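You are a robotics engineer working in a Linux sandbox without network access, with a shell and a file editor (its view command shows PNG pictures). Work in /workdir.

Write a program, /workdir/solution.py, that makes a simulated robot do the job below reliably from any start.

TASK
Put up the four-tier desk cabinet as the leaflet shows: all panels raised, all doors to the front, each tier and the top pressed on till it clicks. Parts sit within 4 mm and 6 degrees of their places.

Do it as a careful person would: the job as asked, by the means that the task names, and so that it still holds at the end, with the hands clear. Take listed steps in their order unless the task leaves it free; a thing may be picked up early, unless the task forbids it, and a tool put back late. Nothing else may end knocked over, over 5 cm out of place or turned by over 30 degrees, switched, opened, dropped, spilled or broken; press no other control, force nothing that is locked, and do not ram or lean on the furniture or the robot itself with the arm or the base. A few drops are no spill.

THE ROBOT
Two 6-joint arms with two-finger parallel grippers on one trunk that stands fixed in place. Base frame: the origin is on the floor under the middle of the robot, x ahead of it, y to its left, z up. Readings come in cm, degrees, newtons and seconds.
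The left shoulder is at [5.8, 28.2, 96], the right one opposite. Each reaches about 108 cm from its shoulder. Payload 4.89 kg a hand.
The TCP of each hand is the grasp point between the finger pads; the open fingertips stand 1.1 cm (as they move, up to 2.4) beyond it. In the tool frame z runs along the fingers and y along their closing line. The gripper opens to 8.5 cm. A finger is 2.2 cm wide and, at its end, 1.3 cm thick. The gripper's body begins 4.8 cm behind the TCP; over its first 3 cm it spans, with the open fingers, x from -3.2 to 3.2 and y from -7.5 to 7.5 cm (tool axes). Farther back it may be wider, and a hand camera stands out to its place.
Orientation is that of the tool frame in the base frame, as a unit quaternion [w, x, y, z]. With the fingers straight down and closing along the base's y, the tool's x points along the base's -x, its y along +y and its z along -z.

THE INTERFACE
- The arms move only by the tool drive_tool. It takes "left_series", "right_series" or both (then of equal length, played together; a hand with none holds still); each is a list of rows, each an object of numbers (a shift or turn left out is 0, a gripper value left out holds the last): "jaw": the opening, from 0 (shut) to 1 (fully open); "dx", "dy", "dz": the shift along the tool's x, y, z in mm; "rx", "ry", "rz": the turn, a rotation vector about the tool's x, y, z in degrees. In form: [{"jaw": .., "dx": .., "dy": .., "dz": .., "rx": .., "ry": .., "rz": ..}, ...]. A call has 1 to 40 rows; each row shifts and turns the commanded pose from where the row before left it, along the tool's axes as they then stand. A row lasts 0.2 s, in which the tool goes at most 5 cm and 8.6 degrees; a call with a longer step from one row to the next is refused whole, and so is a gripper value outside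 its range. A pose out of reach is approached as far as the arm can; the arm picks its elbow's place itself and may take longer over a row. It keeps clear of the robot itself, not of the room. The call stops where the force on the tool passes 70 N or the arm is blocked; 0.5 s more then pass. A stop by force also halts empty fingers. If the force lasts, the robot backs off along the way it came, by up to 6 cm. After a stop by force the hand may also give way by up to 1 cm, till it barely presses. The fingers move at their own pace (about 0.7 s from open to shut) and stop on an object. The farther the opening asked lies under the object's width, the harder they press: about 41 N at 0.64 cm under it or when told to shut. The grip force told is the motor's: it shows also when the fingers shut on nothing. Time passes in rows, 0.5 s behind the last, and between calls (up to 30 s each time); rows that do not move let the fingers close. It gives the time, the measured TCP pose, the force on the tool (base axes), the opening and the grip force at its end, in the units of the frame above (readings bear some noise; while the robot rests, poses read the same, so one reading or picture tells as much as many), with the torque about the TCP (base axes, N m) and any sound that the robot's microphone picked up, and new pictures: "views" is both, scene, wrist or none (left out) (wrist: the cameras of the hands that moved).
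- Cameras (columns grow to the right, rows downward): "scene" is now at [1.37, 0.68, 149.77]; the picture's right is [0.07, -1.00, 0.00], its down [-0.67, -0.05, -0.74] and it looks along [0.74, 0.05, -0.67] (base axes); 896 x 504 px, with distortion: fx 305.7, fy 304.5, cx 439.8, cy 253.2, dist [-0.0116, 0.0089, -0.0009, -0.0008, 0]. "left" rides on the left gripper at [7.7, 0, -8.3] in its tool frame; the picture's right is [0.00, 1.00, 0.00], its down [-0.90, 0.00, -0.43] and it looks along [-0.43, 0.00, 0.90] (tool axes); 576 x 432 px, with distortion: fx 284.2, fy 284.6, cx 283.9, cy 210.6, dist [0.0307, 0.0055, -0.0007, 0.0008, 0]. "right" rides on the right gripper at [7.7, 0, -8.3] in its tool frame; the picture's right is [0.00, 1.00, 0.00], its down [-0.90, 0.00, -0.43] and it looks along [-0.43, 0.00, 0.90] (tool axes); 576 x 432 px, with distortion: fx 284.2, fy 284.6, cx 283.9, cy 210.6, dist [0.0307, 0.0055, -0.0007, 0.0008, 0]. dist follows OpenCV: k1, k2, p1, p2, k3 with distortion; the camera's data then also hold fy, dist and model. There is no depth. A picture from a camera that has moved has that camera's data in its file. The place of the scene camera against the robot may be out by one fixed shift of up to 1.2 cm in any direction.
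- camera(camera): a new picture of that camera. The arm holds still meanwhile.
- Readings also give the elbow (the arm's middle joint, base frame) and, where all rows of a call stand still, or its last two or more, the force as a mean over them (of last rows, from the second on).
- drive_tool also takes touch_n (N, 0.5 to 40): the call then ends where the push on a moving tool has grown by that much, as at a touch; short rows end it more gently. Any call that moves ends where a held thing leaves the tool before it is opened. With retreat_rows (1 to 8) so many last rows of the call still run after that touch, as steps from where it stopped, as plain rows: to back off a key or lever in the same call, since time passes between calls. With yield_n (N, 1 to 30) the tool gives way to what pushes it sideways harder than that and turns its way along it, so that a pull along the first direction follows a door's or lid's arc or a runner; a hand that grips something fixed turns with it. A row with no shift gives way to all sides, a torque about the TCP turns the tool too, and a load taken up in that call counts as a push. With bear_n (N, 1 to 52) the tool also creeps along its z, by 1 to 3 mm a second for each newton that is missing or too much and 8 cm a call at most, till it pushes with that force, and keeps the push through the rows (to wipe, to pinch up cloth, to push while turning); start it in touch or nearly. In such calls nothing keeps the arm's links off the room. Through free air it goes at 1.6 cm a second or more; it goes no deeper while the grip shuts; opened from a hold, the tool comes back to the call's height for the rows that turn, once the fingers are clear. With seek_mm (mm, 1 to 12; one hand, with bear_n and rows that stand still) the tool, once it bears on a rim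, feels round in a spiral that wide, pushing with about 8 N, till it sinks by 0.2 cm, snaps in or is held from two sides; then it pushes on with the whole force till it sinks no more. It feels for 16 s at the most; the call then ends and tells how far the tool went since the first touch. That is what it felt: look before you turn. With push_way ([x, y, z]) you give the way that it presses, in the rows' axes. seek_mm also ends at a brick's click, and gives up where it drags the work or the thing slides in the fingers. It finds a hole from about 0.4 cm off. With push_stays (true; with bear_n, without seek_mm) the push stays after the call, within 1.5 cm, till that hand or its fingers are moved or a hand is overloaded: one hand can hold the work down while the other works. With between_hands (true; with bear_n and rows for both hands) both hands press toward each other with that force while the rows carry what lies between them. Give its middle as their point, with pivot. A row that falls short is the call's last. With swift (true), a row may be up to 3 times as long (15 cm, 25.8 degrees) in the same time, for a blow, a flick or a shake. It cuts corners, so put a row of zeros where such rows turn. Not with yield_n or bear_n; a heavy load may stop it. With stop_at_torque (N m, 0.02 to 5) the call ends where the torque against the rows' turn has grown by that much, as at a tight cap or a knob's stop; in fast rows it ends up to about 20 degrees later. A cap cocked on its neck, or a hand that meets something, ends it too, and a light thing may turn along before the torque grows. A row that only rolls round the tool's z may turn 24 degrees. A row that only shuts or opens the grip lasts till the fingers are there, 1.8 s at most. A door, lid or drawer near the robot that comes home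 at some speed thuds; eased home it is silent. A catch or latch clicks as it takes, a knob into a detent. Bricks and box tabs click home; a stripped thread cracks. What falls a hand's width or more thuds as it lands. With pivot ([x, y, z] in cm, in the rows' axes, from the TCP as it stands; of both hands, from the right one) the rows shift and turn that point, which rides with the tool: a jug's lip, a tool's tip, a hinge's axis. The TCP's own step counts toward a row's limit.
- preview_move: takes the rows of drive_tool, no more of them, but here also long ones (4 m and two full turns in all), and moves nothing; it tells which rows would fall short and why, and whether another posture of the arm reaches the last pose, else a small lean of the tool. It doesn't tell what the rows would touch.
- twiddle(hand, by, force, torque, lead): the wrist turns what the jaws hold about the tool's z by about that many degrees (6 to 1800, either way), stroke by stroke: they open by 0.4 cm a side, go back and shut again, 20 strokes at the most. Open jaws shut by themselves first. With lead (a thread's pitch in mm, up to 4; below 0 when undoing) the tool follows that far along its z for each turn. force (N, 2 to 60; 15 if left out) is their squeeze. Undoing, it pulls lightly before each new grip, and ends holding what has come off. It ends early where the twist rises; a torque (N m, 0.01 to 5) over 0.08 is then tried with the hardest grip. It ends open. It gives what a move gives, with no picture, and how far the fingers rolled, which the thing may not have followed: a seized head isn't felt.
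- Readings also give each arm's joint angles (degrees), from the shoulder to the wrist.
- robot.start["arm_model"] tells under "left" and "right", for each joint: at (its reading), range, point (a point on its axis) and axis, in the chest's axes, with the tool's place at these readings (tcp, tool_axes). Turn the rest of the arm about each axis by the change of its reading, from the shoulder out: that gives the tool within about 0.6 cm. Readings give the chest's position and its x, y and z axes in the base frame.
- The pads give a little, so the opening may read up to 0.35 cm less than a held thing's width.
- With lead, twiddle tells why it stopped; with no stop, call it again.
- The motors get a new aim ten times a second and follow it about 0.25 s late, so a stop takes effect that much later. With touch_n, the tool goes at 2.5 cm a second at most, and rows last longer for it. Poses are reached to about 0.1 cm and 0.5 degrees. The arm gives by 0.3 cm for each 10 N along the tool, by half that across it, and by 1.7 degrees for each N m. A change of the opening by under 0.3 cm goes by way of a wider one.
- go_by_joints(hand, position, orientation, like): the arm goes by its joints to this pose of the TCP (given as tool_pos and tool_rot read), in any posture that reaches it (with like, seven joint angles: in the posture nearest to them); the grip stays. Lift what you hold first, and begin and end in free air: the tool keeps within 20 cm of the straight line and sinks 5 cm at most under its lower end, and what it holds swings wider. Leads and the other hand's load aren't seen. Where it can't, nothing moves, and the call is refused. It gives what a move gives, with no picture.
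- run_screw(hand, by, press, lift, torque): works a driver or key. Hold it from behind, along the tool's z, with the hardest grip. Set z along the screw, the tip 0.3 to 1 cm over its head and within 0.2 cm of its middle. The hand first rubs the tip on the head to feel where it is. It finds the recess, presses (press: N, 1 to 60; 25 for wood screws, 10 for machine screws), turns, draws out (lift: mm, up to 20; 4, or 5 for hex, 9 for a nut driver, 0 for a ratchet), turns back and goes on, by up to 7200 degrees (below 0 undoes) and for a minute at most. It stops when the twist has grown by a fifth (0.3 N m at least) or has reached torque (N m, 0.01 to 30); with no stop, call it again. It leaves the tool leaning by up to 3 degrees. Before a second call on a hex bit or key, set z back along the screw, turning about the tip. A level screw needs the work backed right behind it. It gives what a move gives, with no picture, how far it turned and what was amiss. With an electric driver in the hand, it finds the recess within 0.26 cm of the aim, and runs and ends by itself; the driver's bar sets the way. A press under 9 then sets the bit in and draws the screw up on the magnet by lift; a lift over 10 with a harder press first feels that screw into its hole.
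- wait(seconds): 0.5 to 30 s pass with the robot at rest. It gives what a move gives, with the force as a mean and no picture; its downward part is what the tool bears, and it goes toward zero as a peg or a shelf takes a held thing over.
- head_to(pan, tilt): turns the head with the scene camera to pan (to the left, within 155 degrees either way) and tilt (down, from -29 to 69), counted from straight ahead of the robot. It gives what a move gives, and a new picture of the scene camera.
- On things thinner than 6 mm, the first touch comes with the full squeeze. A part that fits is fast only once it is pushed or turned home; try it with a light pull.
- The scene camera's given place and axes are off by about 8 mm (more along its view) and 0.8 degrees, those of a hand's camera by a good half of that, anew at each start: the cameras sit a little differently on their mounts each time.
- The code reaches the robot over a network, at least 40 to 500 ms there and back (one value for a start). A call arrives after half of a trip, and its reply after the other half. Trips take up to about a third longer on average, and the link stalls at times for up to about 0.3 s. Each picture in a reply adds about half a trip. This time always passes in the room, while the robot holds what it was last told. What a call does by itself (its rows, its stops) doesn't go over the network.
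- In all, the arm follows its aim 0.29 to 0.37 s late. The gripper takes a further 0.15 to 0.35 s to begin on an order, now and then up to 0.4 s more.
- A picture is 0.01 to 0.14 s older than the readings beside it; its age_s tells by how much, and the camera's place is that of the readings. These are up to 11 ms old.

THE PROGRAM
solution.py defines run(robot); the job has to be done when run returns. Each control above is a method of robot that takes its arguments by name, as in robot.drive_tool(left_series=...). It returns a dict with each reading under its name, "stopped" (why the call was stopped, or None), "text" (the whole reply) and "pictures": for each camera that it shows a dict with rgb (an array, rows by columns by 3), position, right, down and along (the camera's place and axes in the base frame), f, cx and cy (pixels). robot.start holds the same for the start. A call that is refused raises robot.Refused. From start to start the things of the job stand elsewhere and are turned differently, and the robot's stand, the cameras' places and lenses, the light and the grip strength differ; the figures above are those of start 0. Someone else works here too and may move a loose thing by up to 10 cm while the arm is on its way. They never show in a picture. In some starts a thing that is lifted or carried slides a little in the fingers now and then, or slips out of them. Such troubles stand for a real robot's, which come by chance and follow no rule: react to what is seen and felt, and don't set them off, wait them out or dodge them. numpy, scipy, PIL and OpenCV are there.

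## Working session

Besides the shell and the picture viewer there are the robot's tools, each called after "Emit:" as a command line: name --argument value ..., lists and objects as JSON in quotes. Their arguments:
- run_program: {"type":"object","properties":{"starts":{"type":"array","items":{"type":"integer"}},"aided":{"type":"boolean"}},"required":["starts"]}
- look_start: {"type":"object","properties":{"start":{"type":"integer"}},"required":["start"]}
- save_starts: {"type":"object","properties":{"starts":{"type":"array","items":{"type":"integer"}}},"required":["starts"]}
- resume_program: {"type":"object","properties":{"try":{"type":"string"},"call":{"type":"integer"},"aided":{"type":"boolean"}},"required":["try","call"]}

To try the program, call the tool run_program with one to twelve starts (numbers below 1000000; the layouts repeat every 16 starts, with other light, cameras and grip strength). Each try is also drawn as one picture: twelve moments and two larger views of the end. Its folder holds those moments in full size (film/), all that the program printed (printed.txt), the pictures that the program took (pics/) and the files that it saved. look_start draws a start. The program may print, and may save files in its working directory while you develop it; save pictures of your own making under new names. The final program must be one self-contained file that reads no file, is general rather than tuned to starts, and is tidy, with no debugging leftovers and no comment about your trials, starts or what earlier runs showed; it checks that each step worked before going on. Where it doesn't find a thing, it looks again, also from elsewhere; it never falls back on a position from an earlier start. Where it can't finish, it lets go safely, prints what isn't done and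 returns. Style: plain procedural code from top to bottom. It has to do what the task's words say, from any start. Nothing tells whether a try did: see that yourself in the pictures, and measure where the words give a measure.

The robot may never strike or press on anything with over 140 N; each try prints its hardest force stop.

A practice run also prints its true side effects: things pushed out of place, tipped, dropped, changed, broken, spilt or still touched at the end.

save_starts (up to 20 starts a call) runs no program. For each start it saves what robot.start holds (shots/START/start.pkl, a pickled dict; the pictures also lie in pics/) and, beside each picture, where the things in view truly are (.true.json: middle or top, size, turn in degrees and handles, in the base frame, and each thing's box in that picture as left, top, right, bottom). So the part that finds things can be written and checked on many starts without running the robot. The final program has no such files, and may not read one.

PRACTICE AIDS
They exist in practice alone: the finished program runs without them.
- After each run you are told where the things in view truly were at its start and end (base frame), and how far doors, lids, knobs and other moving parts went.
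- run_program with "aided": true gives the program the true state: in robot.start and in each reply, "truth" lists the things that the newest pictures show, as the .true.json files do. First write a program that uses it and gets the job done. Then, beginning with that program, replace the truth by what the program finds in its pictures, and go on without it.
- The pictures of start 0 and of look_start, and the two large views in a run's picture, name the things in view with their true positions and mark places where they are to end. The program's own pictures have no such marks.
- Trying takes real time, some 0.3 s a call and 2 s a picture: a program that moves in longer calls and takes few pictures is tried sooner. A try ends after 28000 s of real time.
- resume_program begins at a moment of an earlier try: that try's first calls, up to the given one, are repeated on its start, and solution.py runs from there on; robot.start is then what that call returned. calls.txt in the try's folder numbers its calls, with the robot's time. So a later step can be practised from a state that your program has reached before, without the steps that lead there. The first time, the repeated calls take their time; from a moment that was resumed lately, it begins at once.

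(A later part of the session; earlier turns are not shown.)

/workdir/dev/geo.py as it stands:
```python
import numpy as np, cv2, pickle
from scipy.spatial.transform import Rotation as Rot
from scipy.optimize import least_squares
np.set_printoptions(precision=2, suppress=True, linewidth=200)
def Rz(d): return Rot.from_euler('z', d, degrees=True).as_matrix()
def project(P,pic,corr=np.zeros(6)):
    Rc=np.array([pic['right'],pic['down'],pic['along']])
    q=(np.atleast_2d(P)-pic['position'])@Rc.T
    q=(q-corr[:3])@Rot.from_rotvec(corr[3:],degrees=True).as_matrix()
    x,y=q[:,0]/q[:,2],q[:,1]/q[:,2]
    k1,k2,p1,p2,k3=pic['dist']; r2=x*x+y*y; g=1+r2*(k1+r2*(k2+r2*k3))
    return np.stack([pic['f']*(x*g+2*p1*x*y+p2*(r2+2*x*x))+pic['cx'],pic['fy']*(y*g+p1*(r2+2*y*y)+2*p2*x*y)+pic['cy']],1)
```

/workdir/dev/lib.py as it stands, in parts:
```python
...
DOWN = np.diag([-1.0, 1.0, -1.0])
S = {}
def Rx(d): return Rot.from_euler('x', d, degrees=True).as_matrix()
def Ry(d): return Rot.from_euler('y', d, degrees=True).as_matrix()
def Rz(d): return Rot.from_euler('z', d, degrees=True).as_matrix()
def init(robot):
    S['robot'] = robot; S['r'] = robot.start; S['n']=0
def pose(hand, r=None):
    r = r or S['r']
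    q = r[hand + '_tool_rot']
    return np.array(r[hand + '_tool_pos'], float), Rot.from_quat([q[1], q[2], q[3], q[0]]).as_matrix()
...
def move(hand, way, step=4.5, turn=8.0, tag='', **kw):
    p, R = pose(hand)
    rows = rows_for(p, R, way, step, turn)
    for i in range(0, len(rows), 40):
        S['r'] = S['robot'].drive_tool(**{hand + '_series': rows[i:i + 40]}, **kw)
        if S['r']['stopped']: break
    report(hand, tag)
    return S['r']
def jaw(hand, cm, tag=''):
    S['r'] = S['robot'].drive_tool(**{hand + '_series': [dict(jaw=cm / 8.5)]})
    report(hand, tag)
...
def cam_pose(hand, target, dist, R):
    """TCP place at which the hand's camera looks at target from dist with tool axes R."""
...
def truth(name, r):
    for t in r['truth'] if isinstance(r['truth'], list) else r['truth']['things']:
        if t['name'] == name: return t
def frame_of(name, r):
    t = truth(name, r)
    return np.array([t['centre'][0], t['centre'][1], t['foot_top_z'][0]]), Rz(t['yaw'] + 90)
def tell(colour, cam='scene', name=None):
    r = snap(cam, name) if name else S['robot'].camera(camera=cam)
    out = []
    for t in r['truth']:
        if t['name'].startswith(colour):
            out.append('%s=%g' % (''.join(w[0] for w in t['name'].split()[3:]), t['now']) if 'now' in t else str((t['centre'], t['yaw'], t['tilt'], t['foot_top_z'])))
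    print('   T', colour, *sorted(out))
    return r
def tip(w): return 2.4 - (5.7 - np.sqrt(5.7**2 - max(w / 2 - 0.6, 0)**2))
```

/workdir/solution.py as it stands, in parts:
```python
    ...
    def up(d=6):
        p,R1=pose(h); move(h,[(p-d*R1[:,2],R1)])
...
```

View /workdir/pics/a.png

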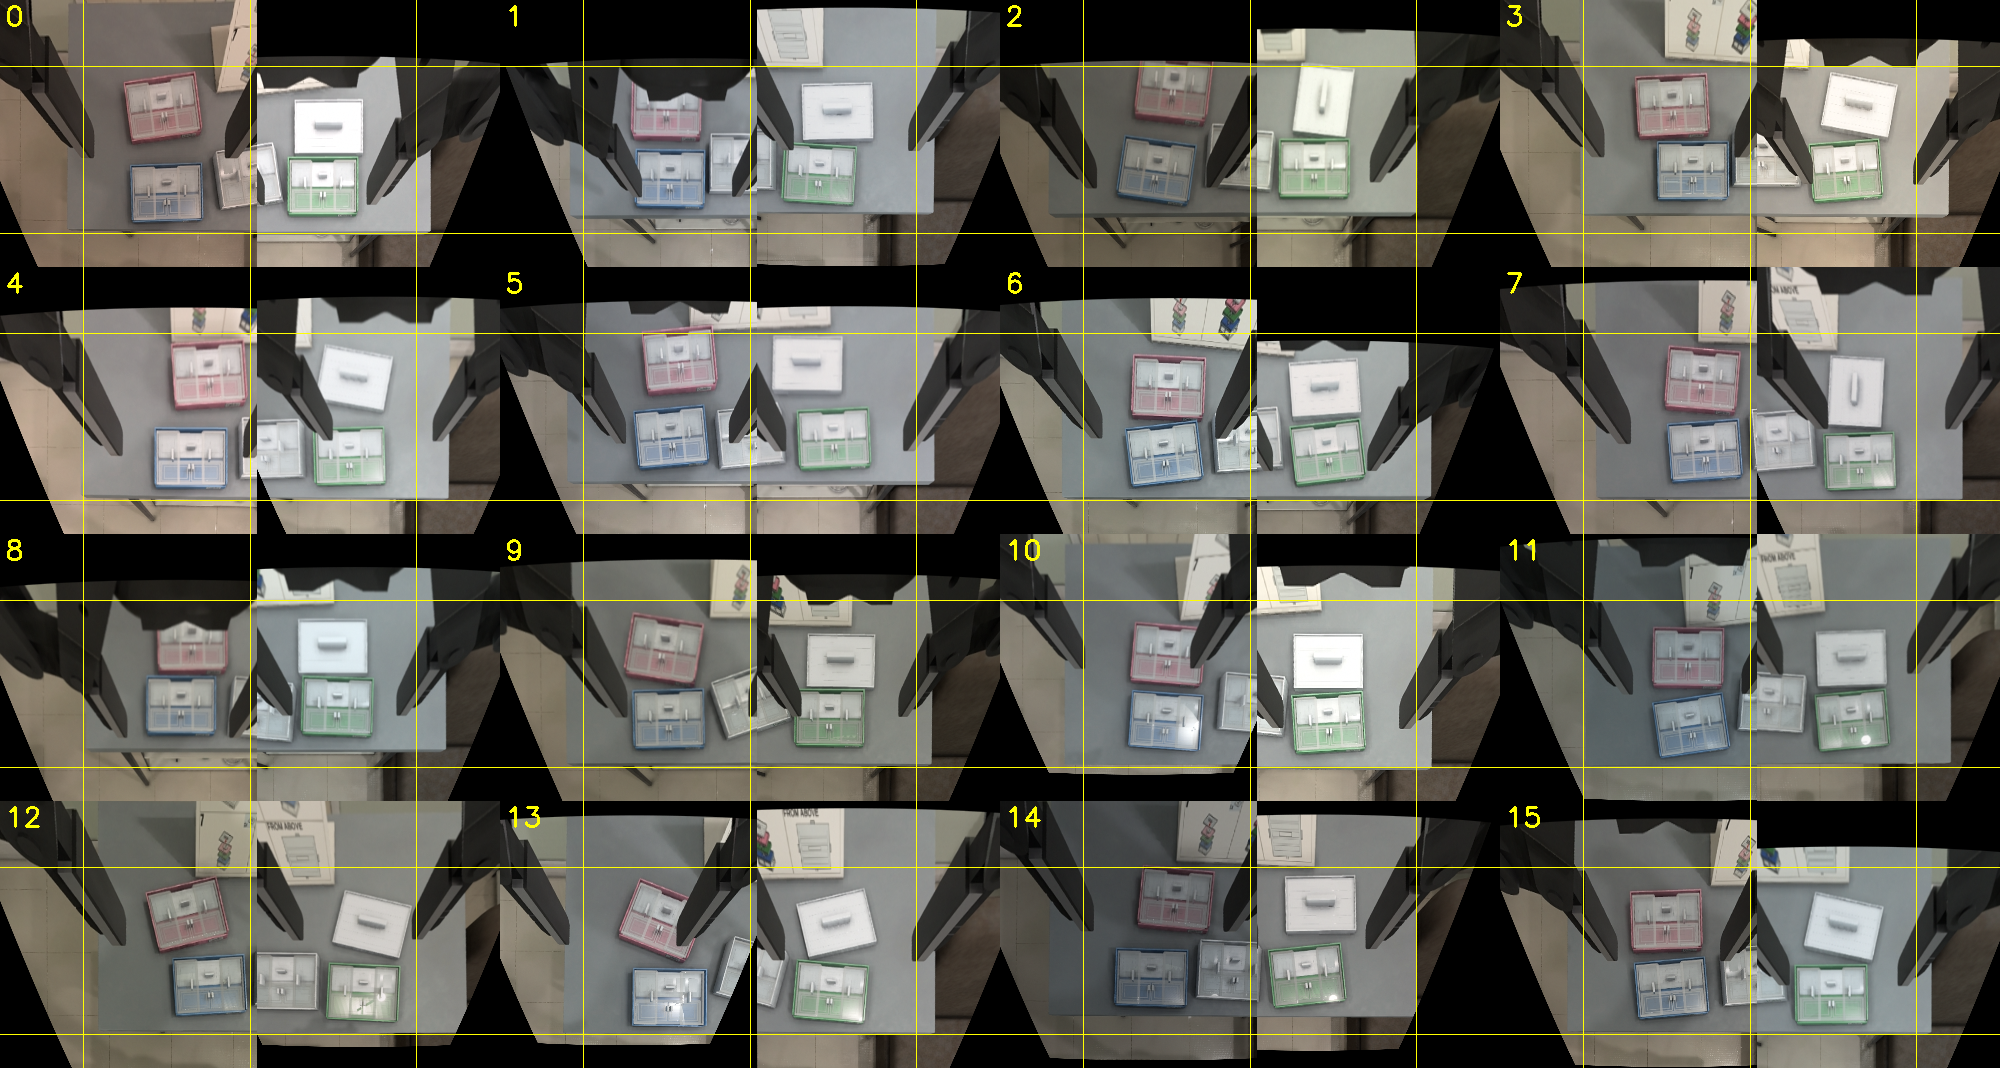

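```bash
cd /workdir; cat > dev/mech.py <<'EOF'
UP=np.array([0,0,1.0])
def tool(F, lean, roll=0): return F@Rx(roll)@Ry(-lean)@DOWN
def goto(hand, p, R, clear=None, tag=''):
    p0,R0=pose(hand)
    way=[]
    if clear is not None:
        if p0[2]<clear: way.append(([p0[0],p0[1],clear],R0))
        way.append(([p[0],p[1],max(clear,p[2])],R))
    return move(hand,way+[(p,R)],tag=tag)
def park(hand):
    s=1 if hand=='left' else -1
    goto(hand,[55,38*s,112],tool(np.eye(3),10),clear=S['clear'])
def locate(hand,name,guess,dz=0):
    C,F=guess
    R=tool(F,5)
    goto(hand,cam_pose(hand,C+[0,0,2],27+dz,R),R,clear=C[2]+13)
    S['n']+=1
    r=tell(name.split()[0],hand,'v%03d'%S['n'])
    t=truth(name,r)
    piv=[truth(name+' '+n,r) for n in ['left side panel','right side panel']]
    C,F=frame_of(name,r)
    if all(piv):
        d=np.array(piv[0]['pivot'])-piv[1]['pivot']; F=Rz(np.degrees(np.arctan2(-d[0],d[1])))
    return C,F
# hinge, inward, length, tab place, tab width, panel face height
PANELS={'right':([0,-9.45,1.7],[0,1,0],6.4),'left':([0,9.45,1.7],[0,-1,0],6.4),'back':([7.3,0,1.2],[-1,0,0],6.9),'front':([-7.3,0,1.2],[1,0,0],6.9)}
def grip_pose(C,F,panel,lean):
    R=tool(F,lean); s,c=np.sin(np.radians(lean)),np.cos(np.radians(lean))
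    if panel in('left','right'): T=[0.0,5.0 if panel=='left' else -5.0,2.2+1.1*abs(s)]; w=0.5
    elif panel=='back': T=[2.25+1.1*c,0,1.7+1.1*s]; w=2.4
    else: T=[-3.05,0,1.7+1.1*abs(s)]; w=1.5
    return C+F@T-tip(w)*R[:,2],R,w
def pinch(hand,C,F,panel,lean):
    P,R,w=grip_pose(C,F,panel,lean)
    move(hand,[(P+5*UP,R,(w+1.6)/8.5),(P+1.8*UP,R)])
    move(hand,[(P,R)],step=0.4,touch_n=6,tag='down')
    jaw(hand,w-0.5,tag='pinch')
    return P,R,w
def raise_panel(hand,C,F,panel):
    H,inw,L=PANELS[panel]; H=C+F@H; inw=F@inw; axis=np.cross(inw,UP)
    lean,lift,lean2,roll={'left':(12,32,12,20),'right':(12,32,12,-20),'back':(30,32,25,0),'front':(-3,45,-5,0)}[panel]
    P,R,w=pinch(hand,C,F,panel,lean)
    def at(a):
        Q=Rot.from_rotvec(axis*a,degrees=True).as_matrix()
        return H+Q@(P-H),Q@R
    move(hand,[at(a) for a in np.linspace(0,lift,9)[1:]],tag='lifted')
    jaw(hand,w+1.4)
    p,R=at(lift)
    R2=tool(F,lean2,roll)
    face=R2[:,1 if panel in('left','right') else 0]; face=face*np.sign(-face@inw)
    half=1.3 if panel in('left','right') else 1.1
    def at2(a):
        a=np.radians(a)
        e=H+L*(np.cos(a)*inw+np.sin(a)*UP)+0.17*(np.sin(a)*inw-np.cos(a)*UP)
        return e-half*face-(2.4-1.1)*R2[:,2]
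    q=at2(lift-2)+0.6*inw
    move(hand,[(p-3*R[:,2],R),(q+6*UP,R2,0),(q+6*UP,R2),(q+6*UP,R2),(q+2.5*UP,R2)])
    move(hand,[(q,R2)],step=0.6,touch_n=6,tag='under')
    move(hand,[(at2(a),R2) for a in np.linspace(lift-2,85,14)],tag='pushed')
    q=at2(85)+0.8*inw
    move(hand,[(q,R2),(q+4*UP,R2)])
def erect(hands,name,fr):
    for panel in ['left','right','back','front']:
        hand=hands[panel]
        other='left' if hand=='right' else 'right'
        if abs(pose(other)[0][1]-fr[0][1])<30 and pose(other)[0][0]>58: park(other)
        fr=locate(hand,name,fr)
        print(name,panel)
        raise_panel(hand,*fr,panel)
    return locate(hand,name,fr)
def drag(hand,name,fr,to):
    C,F=locate(hand,name,fr)
    P,R,w=pinch(hand,C,F,hand,22)
    C2,F2=to
    P2,R2,_=grip_pose(C2,F2,hand,22)
    move(hand,[(P+0.15*UP,R),(P2+0.15*UP,R2)],step=1.5,turn=3,tag='dragged')
    jaw(hand,2)
    move(hand,[(P2+5*UP,R2)])
    return to
def wall_pose(C,F,hand):
    R=tool(F,15)
    return C+F@[-2.9,9.45 if hand=='left' else -9.45,5.2]-2.4*R[:,2],R
EOF
cat > dev/e4.py <<'EOF'
def run(robot):
    init(robot); S['clear']=90
    for h in ['left','right']: cam_pose(h,[0,0,0],1,DOWN)
    W=frame_of('white desk tier',robot.start); B=frame_of('blue desk tier',robot.start)
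    W=erect(dict(left='left',right='right',back='right',front='right'),'white desk tier',W)
    park('right')
    B=drag('left','blue desk tier',B,(np.array([B[0][0],W[0][1]+33,74]),B[1]))
    B=erect(dict(left='left',right='left',back='left',front='left'),'blue desk tier',B)
EOF
cat dev/lib.py dev/mech.py dev/e4.py > solution.py
```

```text
(no output)
```

Emit:
run_program --starts '[0]' --aided true

```text
start 0: the program ran to its end; ended at 187 s after 102 calls; force stops 0; side effects: none; picture: runs/005_start0/film.png
truly, at the start (base frame, cm): white desk tier middle [76.1, 1.2, 75.2], turned -81.0 degrees; blue desk tier middle [71.0, 25.8, 75.2], turned -88.0 degrees; green desk tier middle [73.4, -21.7, 75.2], turned -90.0 degrees; pink desk tier middle [95.2, 27.1, 75.2], turned -82.0 degrees; desk cabinet top middle [91.4, -23.5, 75.3], turned -90.0 degrees; green desk tier door frame middle [69.2, -21.7, 75.2], turned to -0.0 degrees (shut 0.0, open 90.0); green desk tier left door middle [69.7, -17.7, 75.3], turned to -0.0 degrees (shut 0.0, open 95.0); green desk tier right door middle [69.6, -25.8, 75.3], turned to -0.0 degrees (shut 0.0, open 95.0); blue desk tier left door middle [67.2, 29.7, 75.3], turned to -0.0 degrees (shut 0.0, open 95.0); blue desk tier door frame middle [66.9, 25.7, 75.2], turned to -0.0 degrees (shut 0.0, open 90.0); green desk tier left side panel middle [73.4, -15.5, 75.8], turned to -0.0 degrees (shut 0.0, open 90.0); blue desk tier right door middle [67.5, 21.6, 75.3], turned to -0.0 degrees (shut 0.0, open 95.0); blue desk tier left side panel middle [70.8, 32.0, 75.8], turned to -0.0 degrees (shut 0.0, open 90.0); green desk tier right side panel middle [73.3, -28.0, 75.8], turned to -0.0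 degrees (shut 0.0, open 90.0); blue desk tier right side panel middle [71.3, 19.6, 75.8], turned to -0.0 degrees (shut 0.0, open 90.0); blue desk tier back panel middle [74.9, 25.9, 75.2], turned to -0.0 degrees (shut 0.0, open 90.0)
truly, at the end (base frame, cm): white desk tier middle [75.5, 1.1, 75.2], turned -81.0 degrees; blue desk tier middle [70.2, 33.9, 75.2], turned -89.0 degrees; green desk tier middle [73.4, -21.7, 75.2], turned -90.0 degrees; pink desk tier middle [95.2, 27.1, 75.2], turned -82.0 degrees; desk cabinet top middle [91.4, -23.5, 75.3], turned -90.0 degrees; blue desk tier door frame middle [66.0, 33.9, 75.2], turned to -0.0 degrees (shut 0.0, open 90.0); blue desk tier left door middle [66.4, 37.9, 75.3], turned to -0.0 degrees (shut 0.0, open 95.0); blue desk tier right door middle [66.5, 29.9, 75.3], turned to -0.0 degrees (shut 0.0, open 95.0); blue desk tier left side panel middle [70.1, 40.2, 75.8], turned to -0.0 degrees (shut 0.0, open 90.0); blue desk tier right side panel middle [70.2, 27.7, 75.8], turned to -0.0 degrees (shut 0.0, open 90.0); blue desk tier back panel middle [74.0, 34.0, 75.2], turned to -0.0 degrees (shut 0.0, open 90.0); pink desk tier left door middle [90.9, 30.6, 75.3], turned to -0.0 degrees (shut 0.0, open 95.0); pink desk tier door frame middle [91.1, 26.6, 75.2], turned to -0.0 degrees (shut 0.0, open 90.0); white desk tier left side panel middle [74.5, 7.2, 75.8], turned to -0.0 degrees (shut 0.0, open 90.0); pink desk tier left side panel middle [94.3, 33.3, 75.8], turned to -0.0 degrees (shut 0.0, open 90.0); pink desk tier right door middle [92.1, 22.6, 75.3], turned to -0.0 degrees (shut 0.0, open 95.0)
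truly, parts that move: green desk tier door frame turns from 0 (shut) to 90 (open) degrees: -0 at the start, -0 to -0 on the way, -0 at the end; green desk tier left door turns from 0 (shut) to 95 (open) degrees: -0 at the start, -0 to -0 on the way, -0 at the end; green desk tier right door turns from 0 (shut) to 95 (open) degrees: -0 at the start, -0 to -0 on the way, -0 at the end; blue desk tier left door turns from 0 (shut) to 95 (open) degrees: -0 at the start, -0 to -0 on the way, -0 at the end; blue desk tier door frame turns from 0 (shut) to 90 (open) degrees: -0 at the start, -0 to 1.1 on the way, -0 at the end; green desk tier left side panel turns from 0 (shut) to 90 (open) degrees: -0 at the start, -0 to -0 on the way, -0 at the end; blue desk tier right door turns from 0 (shut) to 95 (open) degrees: -0 at the start, -0 to -0 on the way, -0 at the end; blue desk tier left side panel turns from 0 (shut) to 90 (open) degrees: -0 at the start, -0 to 31.2 on the way, -0 at the end
 75.2], -88.0, 0, [74.0, 76.4]) bp=-0 df=-0 ld=-0 lsp=-0 rd=-0 rsp=-0
down l [69.92 30.99 78.66] z [ 0.38  0.01 -0.93] F [0.4, 0.2, -0.4] op 2.1 0.1
pinch l [69.91 31.   78.65] z [ 0.38  0.01 -0.93] F [0.2, -0.4, 0.0] op 0.47 38.8
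dragged l [69.82 38.89 79.06] z [ 0.38  0.02 -0.93] F [0.1, -0.5, -1.4] op 0.47 38.7
   T blue ([71.0, 33.9, 75.2], -88.0, 0, [74.0, 76.4]) bp=-0 df=-0 ld=-0 lsp=-0 rd=-0 rsp=-0
blue desk tier left
down l [70.29 38.84 78.83] z [ 0.21  0.01 -0.98] F [0.1, 0.0, -0.5] op 2.07 0.1
pinch l [70.29 38.84 78.83] z [ 0.21  0.01 -0.98] F [0.1, -0.5, 0.0] op 0.49 38.0
lifted l [70.2  41.24 80.66] z [ 0.23 -0.51 -0.83] F [0.1, 0.2, 2.6] op 0.52 38.4
under l [70.7  35.43 79.44] z [ 0.2   0.34 -0.92] F [-0.2, -0.8, 0.7] op 0.0 33.6
pushed l [70.42 40.98 82.84] z [ 0.2   0.35 -0.92] F [0.2, 0.0, 0.0] op 0.0 33.4
   T blue ([70.9, 34.0, 75.2], -88.0, 0, [74.0, 76.4]) bp=-0 df=-0 ld=-0 lsp=-0 rd=-0 rsp=-0
blue desk tier right
down l [70.5  28.89 78.85] z [ 0.21  0.01 -0.98] F [0.2, 1.2, -0.3] op 2.09 0.1
pinch l [70.49 28.9  78.84] z [ 0.21  0.01 -0.98] F [0.3, 0.2, 0.3] op 0.52 38.4
lifted l [70.58 26.59 80.66] z [ 0.19  0.53 -0.83] F [-0.1, 0.5, 1.2] op 0.52 38.9
under l [70.63 32.44 79.56] z [ 0.22 -0.33 -0.92] F [-0.1, 0.0, -0.2] op 0.0 32.9
pushed l [70.89 26.88 82.82] z [ 0.22 -0.33 -0.92] F [-0.2, -0.7, 0.0] op 0.0 32.9
   T blue ([71.0, 33.9, 75.2], -88.0, 0, [74.0, 76.4]) bp=-0 df=-0 ld=-0 lsp=-0 rd=-0 rsp=-0
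blue desk tier back
down l [73.   34.07 78.19] z [ 0.5   0.01 -0.87] F [-0.3, 0.1, 0.7] op 3.98 0.0
pinch l [72.99 34.06 78.19] z [ 0.5   0.02 -0.86] F [0.2, 0.2, 0.6] op 2.38 24.2
lifted l [75.41 34.02 80.7 ] z [-0.03 -0.   -1.  ] F [-0.4, 0.2, -2.3] op 2.38 24.4
under l [70.21 33.89 79.17] z [ 0.42  0.01 -0.91] F [0.4, 0.7, 0.1] op 0.0 31.8
pushed l [76.02 34.11 82.88] z [ 0.42  0.01 -0.91] F [0.4, -0.5, 0.7] op 0.0 31.7
   T blue ([71.7, 33.9, 75.2], -89.0, 0, [74.0, 76.4]) bp=-0 df=-0 ld=-0 lsp=-0 rd=-0 rsp=-0
blue desk tier front
down l [68.92 33.88 78.14] z [-0.05 -0.   -1.  ] F [-0.7, -0.6, 0.7] op 3.09 0.0
pinch l [68.91 33.86 78.13] z [-0.05 -0.   -1.  ] F [0.3, -0.3, -0.5] op 1.58 27.2
lifted l [65.45 33.88 80.4 ] z [ 0.66  0.01 -0.75] F [-0.1, 0.1, -1.5] op 1.58 27.6
under l [71.34 33.92 81.08] z [-0.09  0.   -1.  ] F [1.0, 0.6, -0.5] op 0.03 32.9
pushed l [66.5  33.76 83.36] z [-0.09  0.   -1.  ] F [-0.3, 0.1, -0.7] op 0.03 32.1
   T blue ([70.2, 33.9, 75.2], -89.0, 0, [74.0, 76.4]) bp=-0 df=-0 ld=-0 lsp=-0 rd=-0 rsp=-0
```

```bash
cd /workdir; grep -v "^down\|^under" $(ls -d runs/* | tail -1)/printed.txt | cut -c1-200 | sed 's/z \[[^]]*\]//'
```

```text
   T white ([76.1, 1.2, 75.2], -81.0, 0, [74.0, 76.4]) bp=-0 df=-0 ld=-0 lsp=-0 rd=-0 rsp=-0
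white desk tier left
pinch l [74.75  5.88 78.76]  F [0.1, -0.5, 0.5] op 0.46 38.0
lifted l [74.46  8.31 80.61]  F [0.3, -0.8, -0.4] op 0.46 38.2
pushed l [74.71  8.29 82.74]  F [0.4, 1.4, 0.5] op 0.0 33.0
   T white ([76.3, 1.3, 75.2], -81.0, 0, [74.0, 76.4]) bp=-0 df=-0 ld=-0 lsp=-0 rd=-0 rsp=-0
white desk tier right
pinch r [76.55 -3.77 78.65]  F [0.3, -0.4, 0.3] op 0.51 38.6
lifted r [76.98 -5.98 80.56]  F [0.1, 0.0, -0.8] op 0.51 38.2
pushed r [77.24 -5.77 82.77]  F [0.1, 0.9, 0.8] op 0.0 32.8
   T white ([76.4, 1.2, 75.2], -81.0, 0, [74.0, 76.4]) bp=-0 df=-0 ld=-0 lsp=-0 rd=-0 rsp=-0
white desk tier back
pinch r [78.4   1.51 78.39]  F [-0.3, -0.6, 0.1] op 2.43 23.4
lifted r [80.73  1.89 80.64]  F [-0.7, 0.3, -1.5] op 2.43 23.7
pushed r [81.26  1.94 82.76]  F [0.1, -0.2, -0.1] op 0.01 31.8
   T white ([77.2, 1.3, 75.2], -80.0, 0, [74.0, 76.4]) bp=-0 df=-0 ld=-0 lsp=-0 rd=-0 rsp=-0
white desk tier front
pinch r [74.32  0.89 78.18]  F [1.0, 0.0, 0.0] op 1.6 27.1
lifted r [70.94  0.39 80.4 ]  F [-0.1, 0.1, -1.9] op 1.6 26.9
pushed r [71.91  0.51 83.22]  F [-0.5, 0.4, 0.6] op 0.01 32.3
   T white ([75.5, 1.1, 75.2], -81.0, 0, [74.0, 76.4]) bp=-0 df=-0 ld=-0 lsp=-0 rd=-0 rsp=-0
   T blue ([71.0, 25.8, 75.2], -88.0, 0, [74.0, 76.4]) bp=-0 df=-0 ld=-0 lsp=-0 rd=-0 rsp=-0
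pinch l [69.91 31.   78.65]  F [0.2, -0.4, 0.0] op 0.47 38.8
dragged l [69.82 38.89 79.06]  F [0.1, -0.5, -1.4] op 0.47 38.7
   T blue ([71.0, 33.9, 75.2], -88.0, 0, [74.0, 76.4]) bp=-0 df=-0 ld=-0 lsp=-0 rd=-0 rsp=-0
blue desk tier left
pinch l [70.29 38.84 78.83]  F [0.1, -0.5, 0.0] op 0.49 38.0
lifted l [70.2  41.24 80.66]  F [0.1, 0.2, 2.6] op 0.52 38.4
pushed l [70.42 40.98 82.84]  F [0.2, 0.0, 0.0] op 0.0 33.4
   T blue ([70.9, 34.0, 75.2], -88.0, 0, [74.0, 76.4]) bp=-0 df=-0 ld=-0 lsp=-0 rd=-0 rsp=-0
blue desk tier right
pinch l [70.49 28.9  78.84]  F [0.3, 0.2, 0.3] op 0.52 38.4
lifted l [70.58 26.59 80.66]  F [-0.1, 0.5, 1.2] op 0.52 38.9
pushed l [70.89 26.88 82.82]  F [-0.2, -0.7, 0.0] op 0.0 32.9
   T blue ([71.0, 33.9, 75.2], -88.0, 0, [74.0, 76.4]) bp=-0 df=-0 ld=-0 lsp=-0 rd=-0 rsp=-0
blue desk tier back
pinch l [72.99 34.06 78.19]  F [0.2, 0.2, 0.6] op 2.38 24.2
lifted l [75.41 34.02 80.7 ]  F [-0.4, 0.2, -2.3] op 2.38 24.4
pushed l [76.02 34.11 82.88]  F [0.4, -0.5, 0.7] op 0.0 31.7
   T blue ([71.7, 33.9, 75.2], -89.0, 0, [74.0, 76.4]) bp=-0 df=-0 ld=-0 lsp=-0 rd=-0 rsp=-0
blue desk tier front
pinch l [68.91 33.86 78.13]  F [0.3, -0.3, -0.5] op 1.58 27.2
lifted l [65.45 33.88 80.4 ]  F [-0.1, 0.1, -1.5] op 1.58 27.6
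pushed l [66.5  33.76 83.36]  F [-0.3, 0.1, -0.7] op 0.03 32.1
   T blue ([70.2, 33.9, 75.2], -89.0, 0, [74.0, 76.4]) bp=-0 df=-0 ld=-0 lsp=-0 rd=-0 rsp=-0
```

```bash
cd /workdir; cat > dev/e5.py <<'EOF'
def test(hand,name,fr,panel,lean,angs):
    key={'left':'left side panel','right':'right side panel','back':'back panel','front':'door frame'}[panel]
    C,F=locate(hand,name,fr)
    H,inw,L=PANELS[panel]; H=C+F@H; inw=F@inw; axis=np.cross(inw,UP)
    P,R,w=pinch(hand,C,F,panel,lean)
    def at(a):
        Q=Rot.from_rotvec(axis*a,degrees=True).as_matrix()
        return H+Q@(P-H),Q@R
    now=0
    for lift in angs:
        move(hand,[at(a) for a in np.linspace(now,lift,9)[1:]])
        jaw(hand,w+1.4)
        a1=truth(name+' '+key,S['robot'].camera(camera=hand))['now']
        S['robot'].wait(seconds=5)
        a2=truth(name+' '+key,S['robot'].camera(camera=hand))['now']
        print('RES',panel,lift,a1,a2)
        if a2<lift-4:
            move(hand,[at(a) for a in np.linspace(lift,a2,5)[1:]]); now=a2
        else: now=lift
        jaw(hand,w-0.5)
    return C,F,at,now,w
def finish(hand,C,F,panel,at,lift,w,lean2,roll):
    H,inw,L=PANELS[panel]; H=C+F@H; inw=F@inw
    jaw(hand,w+1.4)
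    p,R=at(lift)
    R2=tool(F,lean2,roll)
    face=R2[:,1 if panel in('left','right') else 0]; face=face*np.sign(-face@inw)
    half=1.3 if panel in('left','right') else 1.1
    def at2(a):
        a=np.radians(a)
        e=H+L*(np.cos(a)*inw+np.sin(a)*UP)+0.17*(np.sin(a)*inw-np.cos(a)*UP)
        return e-half*face-(2.4-1.1)*R2[:,2]
    q=at2(lift-2)+0.6*inw
    move(hand,[(p-3*R[:,2],R),(p-3*R[:,2]+4*UP,R),(q+6*UP,R2,0),(q+6*UP,R2),(q+6*UP,R2),(q+2.5*UP,R2)])
    move(hand,[(q,R2)],step=0.6,touch_n=6)
    move(hand,[(at2(a),R2) for a in np.linspace(lift-2,85,14)])
    q=at2(85)+0.8*inw
    move(hand,[(q,R2),(q+4*UP,R2)])
def run(robot):
    init(robot); S['clear']=90
    for h in ['left','right']: cam_pose(h,[0,0,0],1,DOWN)
    n='blue desk tier'
    B=frame_of(n,robot.start)
    for panel,lean,angs,l2,roll in [('left',5,[25,32,36,40,44,50],5,5),('right',5,[50],5,-5),('back',35,[30,36,41,46,51,56],15,0),('front',-12,[30,36,41,46,51,56],-3,0)]:
        C,F,at,now,w=test('left',n,B,panel,lean,angs)
        finish('left',C,F,panel,at,now,w,l2,roll)
    locate('left',n,B)
EOF
cat dev/lib.py dev/mech.py dev/e5.py > solution.py
```

```text
(no output)
```

Emit:
run_program --starts '[0,3]' --aided true

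```text
start 0: the program ran to its end; ended at 324 s after 172 calls; force stops 1, the hardest at 70 N; side effects: none; picture: runs/006_start0/film.png
truly, at the start (base frame, cm): white desk tier middle [76.1, 1.2, 75.2], turned -81.0 degrees; blue desk tier middle [71.0, 25.8, 75.2], turned -88.0 degrees; green desk tier middle [73.4, -21.7, 75.2], turned -90.0 degrees; pink desk tier middle [95.2, 27.1, 75.2], turned -82.0 degrees; desk cabinet top middle [91.4, -23.5, 75.3], turned -90.0 degrees; green desk tier door frame middle [69.2, -21.7, 75.2], turned to -0.0 degrees (shut 0.0, open 90.0); green desk tier left door middle [69.7, -17.7, 75.3], turned to -0.0 degrees (shut 0.0, open 95.0); green desk tier right door middle [69.6, -25.8, 75.3], turned to -0.0 degrees (shut 0.0, open 95.0); blue desk tier left door middle [67.2, 29.7, 75.3], turned to -0.0 degrees (shut 0.0, open 95.0); blue desk tier door frame middle [66.9, 25.7, 75.2], turned to -0.0 degrees (shut 0.0, open 90.0); green desk tier left side panel middle [73.4, -15.5, 75.8], turned to -0.0 degrees (shut 0.0, open 90.0); blue desk tier right door middle [67.5, 21.6, 75.3], turned to -0.0 degrees (shut 0.0, open 95.0); blue desk tier left side panel middle [70.8, 32.0, 75.8], turned to -0.0 degrees (shut 0.0, open 90.0); green desk tier right side panel middle [73.3, -28.0, 75.8], turned to -0.0 degrees (shut 0.0, open 90.0); blue desk tier right side panel middle [71.3, 19.6, 75.8], turned to -0.0 degrees (shut 0.0, open 90.0); blue desk tier back panel middle [74.9, 25.9, 75.2], turned to -0.0 degrees (shut 0.0, open 90.0)
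truly, at the end (base frame, cm): white desk tier middle [76.1, 1.2, 75.2], turned -81.0 degrees; blue desk tier middle [73.5, 26.0, 75.2], turned -88.0 degrees; green desk tier middle [73.4, -21.7, 75.2], turned -90.0 degrees; pink desk tier middle [95.2, 27.1, 75.2], turned -82.0 degrees; desk cabinet top middle [91.4, -23.5, 75.3], turned -90.0 degrees; blue desk tier door frame middle [69.4, 25.8, 75.2], turned to -0.0 degrees (shut 0.0, open 90.0); blue desk tier right door middle [69.9, 21.8, 75.3], turned to -0.0 degrees (shut 0.0, open 95.0); blue desk tier left door middle [69.7, 29.9, 75.3], turned to -0.0 degrees (shut 0.0, open 95.0); blue desk tier right side panel middle [73.8, 16.5, 78.9], turned to 90.0 degrees (shut 0.0, open 90.0); blue desk tier left side panel middle [73.2, 35.4, 78.9], turned to 90.0 degrees (shut 0.0, open 90.0); blue desk tier back panel middle [77.3, 26.1, 75.2], turned to -0.0 degrees (shut 0.0, open 90.0); white desk tier left side panel middle [75.2, 7.4, 75.8], turned to -0.0 degrees (shut 0.0, open 90.0); white desk tier left door middle [71.9, 4.6, 75.3], turned to -0.0 degrees (shut 0.0, open 95.0); pink desk tier door frame middle [91.1, 26.6, 75.2], turned to -0.0 degrees (shut 0.0, open 90.0); white desk tier door frame middle [72.1, 0.6, 75.2], turned to -0.0 degrees (shut 0.0, open 90.0); green desk tier door frame middle [69.2, -21.7, 75.2], turned to -0.0 degrees (shut 0.0, open 90.0)
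truly, parts that move: green desk tier door frame turns from 0 (shut) to 90 (open) degrees: -0 at the start, -0 to -0 on the way, -0 at the end; green desk tier left door turns from 0 (shut) to 95 (open) degrees: -0 at the start, -0 to -0 on the way, -0 at the end; green desk tier right door turns from 0 (shut) to 95 (open) degrees: -0 at the start, -0 to -0 on the way, -0 at the end; blue desk tier left door turns from 0 (shut) to 95 (open) degrees: -0 at the start, -0 to -0 on the way, -0 at the end; blue desk tier door frame turns from 0 (shut) to 90 (open) degrees: -0 at the start, -0 to 56.3 on the way, -0 at the end; green desk tier left side panel turns from 0 (shut) to 90 (open) degrees: -0 at the start, -0 to -0 on the way, -0 at the end; blue desk tier right door turns from 0 (shut) to 95 (open) degrees: -0 at the start, -0 to -0 on the way, -0 at the end; blue desk tier left side panel turns from 0 (shut) to 90 (open) degrees: -0 at the start, -0 to 90 on the way, 90 at the end
   T blue ([71.0, 25.8, 75.2], -88.0, 0, [74.0, 76.4]) bp=-0 df=-0 ld=-0 lsp=-0 rd=-0 rsp=-0
down l [70.58 30.7  78.67] z [ 0.09 -0.   -1.  ] F [-0.6, -0.1, -0.5] op 2.16 0.0
pinch l [70.58 30.7  78.67] z [ 0.09 -0.   -1.  ] F [-1.1, 0.1, -1.1] op 0.48 38.1
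RES left 25 -0.0 -0.0
RES left 32 -0.0 -0.0
RES left 36 -0.0 -0.0
RES left 40 8.9 -0.0
RES left 44 43.6 43.6
RES left 50 49.3 49.3
   T blue ([71.2, 25.9, 75.2], -88.0, 0, [74.0, 76.4]) bp=-0 df=-0 ld=-0 lsp=90 rd=-0 rsp=-0
down l [71.07 20.78 78.57] z [ 0.09  0.   -1.  ] F [-0.1, -0.3, 0.3] op 2.06 0.1
pinch l [71.07 20.78 78.57] z [ 0.09  0.01 -1.  ] F [0.5, 0.3, 1.0] op 0.47 38.7
RES right 50 50.1 50.1
   T blue ([71.3, 25.8, 75.2], -88.0, 0, [74.0, 76.4]) bp=-0 df=-0 ld=-0 lsp=89.9 rd=-0 rsp=90
down l [73.   25.91 78.35] z [ 0.57  0.01 -0.82] F [0.1, 0.0, -0.4] op 3.99 0.1
pinch l [72.99 25.89 78.35] z [ 0.57  0.01 -0.82] F [0.0, 0.7, -0.2] op 2.4 24.1
RES back 30 -0.0 -0.0
RES back 36 -0.0 -0.0
RES back 41 -0.0 -0.0
RES back 46 -0.0 -0.0
RES back 51 -0.0 -0.0
RES back 56 -0.0 -0.0
   T blue ([73.8, 25.9, 75.2], -89.0, 0, [74.0, 76.4]) bp=-0 df=-0 ld=-0 lsp=90 rd=-0 rsp=90
down l [71.22 25.9  78.1 ] z [-0.21 -0.   -0.98] F [-0.4, -0.5, -0.1] op 3.09 0.1 stops so far: 1, the hardest at 70 N
pinch l [71.23 25.92 78.11] z [-0.2  -0.01 -0.98] F [0.5, 0.0, 0.1] op 1.61 27.2 stops so far: 1, the hardest at 70 N
RES front 30 -0.0 -0.0
RES front 36 -0.0 -0.0
RES front 41 -0.0 -0.0
RES front 46 -0.0 -0.0
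RES front 51 -0.0 -0.0
RES front 56 17.4 -0.0
   T blue ([73.5, 26.0, 75.2], -88.0, 0, [74.0, 76.4]) bp=-0 df=-0 ld=-0 lsp=90 rd=-0 rsp=90

start 3: the program ran to its end; ended at 320 s after 172 calls; force stops 1, the hardest at 70 N; side effects: none; picture: runs/006_start3/film.png
truly, at the start (base frame, cm): white desk tier middle [81.8, -4.5, 75.2], turned -90.0 degrees; blue desk tier middle [77.6, 17.4, 75.2], turned -90.0 degrees; green desk tier middle [77.7, -28.3, 75.2], turned -85.0 degrees; pink desk tier middle [96.0, 23.2, 75.2], turned -87.0 degrees; desk cabinet top middle [97.5, -32.1, 75.3], turned -100.0 degrees; green desk tier door frame middle [73.6, -28.7, 75.2], turned to -0.0 degrees (shut 0.0, open 90.0); green desk tier right door middle [74.4, -32.7, 75.3], turned to -0.0 degrees (shut 0.0, open 95.0); green desk tier left door middle [73.7, -24.6, 75.3], turned to -0.0 degrees (shut 0.0, open 95.0); green desk tier right side panel middle [78.2, -34.6, 75.8], turned to -0.0 degrees (shut 0.0, open 90.0); green desk tier left side panel middle [77.2, -22.1, 75.8], turned to -0.0 degrees (shut 0.0, open 90.0); green desk tier back panel middle [81.5, -28.0, 75.2], turned to -0.0 degrees (shut 0.0, open 90.0); blue desk tier left door middle [73.9, 21.4, 75.3], turned to -0.0 degrees (shut 0.0, open 95.0); blue desk tier door frame middle [73.5, 17.3, 75.2], turned to -0.0 degrees (shut 0.0, open 90.0); blue desk tier left side panel middle [77.6, 23.6, 75.8], turned to -0.0 degrees (shut 0.0, open 90.0); blue desk tier right door middle [74.0, 13.3, 75.3], turned to -0.0 degrees (shut 0.0, open 95.0); blue desk tier right side panel middle [77.7, 11.1, 75.8], turned to -0.0 degrees (shut 0.0, open 90.0)
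truly, at the end (base frame, cm): white desk tier middle [81.8, -4.5, 75.2], turned -90.0 degrees; blue desk tier middle [79.7, 17.5, 75.2], turned -89.0 degrees; green desk tier middle [77.7, -28.3, 75.2], turned -85.0 degrees; pink desk tier middle [96.0, 23.2, 75.2], turned -87.0 degrees; desk cabinet top middle [97.5, -32.1, 75.3], turned -100.0 degrees; blue desk tier door frame middle [75.6, 17.5, 75.2], turned to -0.0 degrees (shut 0.0, open 90.0); blue desk tier right door middle [76.1, 13.4, 75.3], turned to -0.0 degrees (shut 0.0, open 95.0); blue desk tier left door middle [76.0, 21.5, 75.3], turned to -0.0 degrees (shut 0.0, open 95.0); blue desk tier right side panel middle [79.9, 8.1, 78.9], turned to 90.0 degrees (shut 0.0, open 90.0); blue desk tier left side panel middle [79.6, 27.0, 78.9], turned to 90.0 degrees (shut 0.0, open 90.0); blue desk tier back panel middle [83.6, 17.6, 75.2], turned to -0.0 degrees (shut 0.0, open 90.0); white desk tier left side panel middle [81.8, 1.7, 75.8], turned to -0.0 degrees (shut 0.0, open 90.0); white desk tier left door middle [78.1, -0.5, 75.3], turned to -0.0 degrees (shut 0.0, open 95.0); pink desk tier right door middle [92.5, 18.9, 75.3], turned to -0.0 degrees (shut 0.0, open 95.0); pink desk tier door frame middle [91.9, 22.9, 75.2], turned to -0.0 degrees (shut 0.0, open 90.0); pink desk tier left door middle [92.1, 27.0, 75.3], turned to -0.0 degrees (shut 0.0, open 95.0)
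truly, parts that move: green desk tier door frame turns from 0 (shut) to 90 (open) degrees: -0 at the start, -0 to -0 on the way, -0 at the end; green desk tier right door turns from 0 (shut) to 95 (open) degrees: -0 at the start, -0 to -0 on the way, -0 at the end; green desk tier left door turns from 0 (shut) to 95 (open) degrees: -0 at the start, -0 to -0 on the way, -0 at the end; green desk tier right side panel turns from 0 (shut) to 90 (open) degrees: -0 at the start, -0 to -0 on the way, -0 at the end; green desk tier left side panel turns from 0 (shut) to 90 (open) degrees: -0 at the start, -0 to -0 on the way, -0 at the end; green desk tier back panel turns from 0 (shut) to 90 (open) degrees: -0 at the start, -0 to -0 on the way, -0 at the end; blue desk tier left door turns from 0 (shut) to 95 (open) degrees: -0 at the start, -0 to 1.8 on the way, -0 at the end; blue desk tier door frame turns from 0 (shut) to 90 (open) degrees: -0 at the start, -0 to 56.6 on the way, -0 at the end
   T blue ([77.6, 17.4, 75.2], -90.0, 0, [74.0, 76.4]) bp=-0 df=-0 ld=-0 lsp=-0 rd=-0 rsp=-0
down l [77.33 22.41 78.78] z [ 0.08 -0.   -1.  ] F [0.2, -0.7, -0.2] op 2.09 0.1
pinch l [77.32 22.4  78.78] z [ 0.08 -0.   -1.  ] F [0.2, 0.4, 0.6] op 0.48 41.8
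RES left 25 -0.0 -0.0
RES left 32 -0.0 -0.0
RES left 36 -0.0 -0.0
RES left 40 10.8 -0.0
RES left 44 43.5 43.5
RES left 50 49.6 49.6
   T blue ([77.8, 17.5, 75.2], -90.0, 0, [74.0, 76.4]) bp=-0 df=-0 ld=-0 lsp=89.9 rd=-0 rsp=-0
down l [77.63 12.48 78.76] z [ 0.09  0.   -1.  ] F [0.7, 0.2, -0.6] op 2.07 0.1
pinch l [77.62 12.48 78.77] z [ 0.09 -0.   -1.  ] F [0.2, -0.3, -0.1] op 0.5 41.7
RES right 50 49.0 49.0
   T blue ([77.8, 17.5, 75.2], -90.0, 0, [74.0, 76.4]) bp=-0 df=-0 ld=-0 lsp=90 rd=-0 rsp=90
down l [79.53 17.48 78.3 ] z [ 0.58  0.01 -0.82] F [-0.1, 0.5, 0.4] op 3.97 0.3
pinch l [79.52 17.48 78.32] z [ 0.58  0.01 -0.82] F [-0.6, 0.1, 0.3] op 2.4 27.1
RES back 30 -0.0 -0.0
RES back 36 -0.0 -0.0
RES back 41 -0.0 -0.0
RES back 46 -0.0 -0.0
RES back 51 -0.0 -0.0
RES back 56 -0.0 -0.0
   T blue ([80.1, 17.5, 75.2], -89.0, 0, [74.0, 76.4]) bp=-0 df=-0 ld=-0 lsp=90 rd=-0 rsp=90
down l [77.79 17.43 78.38] z [-0.2   0.   -0.98] F [-0.2, -0.2, 0.4] op 3.09 0.0 stops so far: 1, the hardest at 70 N
pinch l [77.78 17.41 78.38] z [-0.2   0.   -0.98] F [-0.1, -0.4, -0.8] op 1.58 44.8 stops so far: 1, the hardest at 70 N
RES front 30 -0.0 -0.0
RES front 36 -0.0 -0.0
RES front 41 -0.0 -0.0
RES front 46 -0.0 -0.0
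RES front 51 -0.0 -0.0
RES front 56 -0.0 -0.0
   T blue ([79.7, 17.5, 75.2], -89.0, 0, [74.0, 76.4]) bp=-0 df=-0 ld=-0 lsp=90 rd=-0 rsp=90
```

```bash
cd /workdir; for d in $(ls -d runs/* | tail -2); do grep "RES\| T \|stop\|reach" $d/printed.txt | cut -c1-200 | sed 's/z \[[^]]*\]//' | tr '\n' ';'; echo; done
```

```text
   T blue ([71.0, 25.8, 75.2], -88.0, 0, [74.0, 76.4]) bp=-0 df=-0 ld=-0 lsp=-0 rd=-0 rsp=-0;RES left 25 -0.0 -0.0;RES left 32 -0.0 -0.0;RES left 36 -0.0 -0.0;RES left 40 8.9 -0.0;RES left 44 43.6 43.6;RES left 50 49.3 49.3;   T blue ([71.2, 25.9, 75.2], -88.0, 0, [74.0, 76.4]) bp=-0 df=-0 ld=-0 lsp=90 rd=-0 rsp=-0;RES right 50 50.1 50.1;   T blue ([71.3, 25.8, 75.2], -88.0, 0, [74.0, 76.4]) bp=-0 df=-0 ld=-0 lsp=89.9 rd=-0 rsp=90;RES back 30 -0.0 -0.0;RES back 36 -0.0 -0.0;RES back 41 -0.0 -0.0;RES back 46 -0.0 -0.0;RES back 51 -0.0 -0.0;RES back 56 -0.0 -0.0;   T blue ([73.8, 25.9, 75.2], -89.0, 0, [74.0, 76.4]) bp=-0 df=-0 ld=-0 lsp=90 rd=-0 rsp=90;down l [71.22 25.9  78.1 ]  F [-0.4, -0.5, -0.1] op 3.09 0.1 stops so far: 1, the hardest at 70 N;pinch l [71.23 25.92 78.11]  F [0.5, 0.0, 0.1] op 1.61 27.2 stops so far: 1, the hardest at 70 N;RES front 30 -0.0 -0.0;RES front 36 -0.0 -0.0;RES front 41 -0.0 -0.0;RES front 46 -0.0 -0.0;RES front 51 -0.0 -0.0;RES front 56 17.4 -0.0;   T blue ([73.5, 26.0, 75.2], -88.0, 0, [74.0, 76.4]) bp=-0 df=-0 ld=-0 lsp=90 rd=-0 rsp=90;
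   T blue ([77.6, 17.4, 75.2], -90.0, 0, [74.0, 76.4]) bp=-0 df=-0 ld=-0 lsp=-0 rd=-0 rsp=-0;RES left 25 -0.0 -0.0;RES left 32 -0.0 -0.0;RES left 36 -0.0 -0.0;RES left 40 10.8 -0.0;RES left 44 43.5 43.5;RES left 50 49.6 49.6;   T blue ([77.8, 17.5, 75.2], -90.0, 0, [74.0, 76.4]) bp=-0 df=-0 ld=-0 lsp=89.9 rd=-0 rsp=-0;RES right 50 49.0 49.0;   T blue ([77.8, 17.5, 75.2], -90.0, 0, [74.0, 76.4]) bp=-0 df=-0 ld=-0 lsp=90 rd=-0 rsp=90;RES back 30 -0.0 -0.0;RES back 36 -0.0 -0.0;RES back 41 -0.0 -0.0;RES back 46 -0.0 -0.0;RES back 51 -0.0 -0.0;RES back 56 -0.0 -0.0;   T blue ([80.1, 17.5, 75.2], -89.0, 0, [74.0, 76.4]) bp=-0 df=-0 ld=-0 lsp=90 rd=-0 rsp=90;down l [77.79 17.43 78.38]  F [-0.2, -0.2, 0.4] op 3.09 0.0 stops so far: 1, the hardest at 70 N;pinch l [77.78 17.41 78.38]  F [-0.1, -0.4, -0.8] op 1.58 44.8 stops so far: 1, the hardest at 70 N;RES front 30 -0.0 -0.0;RES front 36 -0.0 -0.0;RES front 41 -0.0 -0.0;RES front 46 -0.0 -0.0;RES front 51 -0.0 -0.0;RES front 56 -0.0 -0.0;   T blue ([79.7, 17.5, 75.2], -89.0, 0, [74.0, 76.4]) bp=-0 df=-0 ld=-0 lsp=90 rd=-0 rsp=90;
```

```bash
cd /workdir
grep -n camera runs/006_start0/calls.txt | sed -n 16,19p
cat > dev/e6.py <<'EOF'
def pivot_pose(C,F,panel,theta,phi):
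    H,inw,L=PANELS[panel]; H=C+F@H; inw=F@inw
    d={'back':4.6,'front':4.25}[panel]
    t=np.radians(theta)
    Q=H+d*(np.cos(t)*inw+np.sin(t)*UP)+1.0*(np.cos(t)*UP-np.sin(t)*inw)
    tilt=phi-theta
    R=tool(F,tilt if panel=='back' else -tilt)
    side=R[:,0]*np.sign(R[:,0]@inw)
    return Q+(0.4-2.35)*R[:,2]-(1.1-0.4)*side,R
def run(robot):
    init(robot); S['clear']=90
    h='left'; n='blue desk tier'
    cam_pose(h,[0,0,0],1,DOWN)
    B=np.array([71.3,25.8,74]),Rz(2)
    for panel,w,key,under in [('back',2.4,'back panel',0.03),('back',2.4,'back panel',0.08),('back',2.4,'back panel',0.14),('front',1.6,'door frame',0.0),('front',1.6,'door frame',0.06),('front',1.6,'door frame',0.12)]:
        C,F=B=locate(h,n,B)
        P,R=pivot_pose(C,F,panel,0,20)
        move(h,[(P+5*UP,R,(w+1.6)/8.5),(P+1.8*UP,R)])
        move(h,[(P,R)],step=0.4,touch_n=6)
        jaw(h,w-0.5); o=S['r']['left_opening']; f0=S['r']['left_finger_force']
        jaw(h,w-under); out=[panel,under,o,f0,'->',S['r']['left_opening'],S['r']['left_finger_force']]
        for a0,a1 in [(0,25),(25,50)]:
            move(h,[pivot_pose(C,F,panel,a,20+a) for a in np.linspace(a0,a1,9)[1:]])
            r=robot.camera(camera=h); t=truth(n,r)
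            out+=['|',a1,truth(n+' '+key,r)['now'],np.array(t['centre'])-C,t['tilt'],S['r']['left_finger_force'],S['r']['stopped']]
        print('RES',*out)
        jaw(h,w+1.6); robot.wait(seconds=2)
        p,R=pose(h); move(h,[(p+6*UP,R)])
EOF
cat dev/lib.py dev/mech.py dev/e6.py > solution.py
```

```text
60:60 111.2 s camera
68:68 125.8 s camera
74:74 135.6 s camera
76:76 141.3 s camera
```

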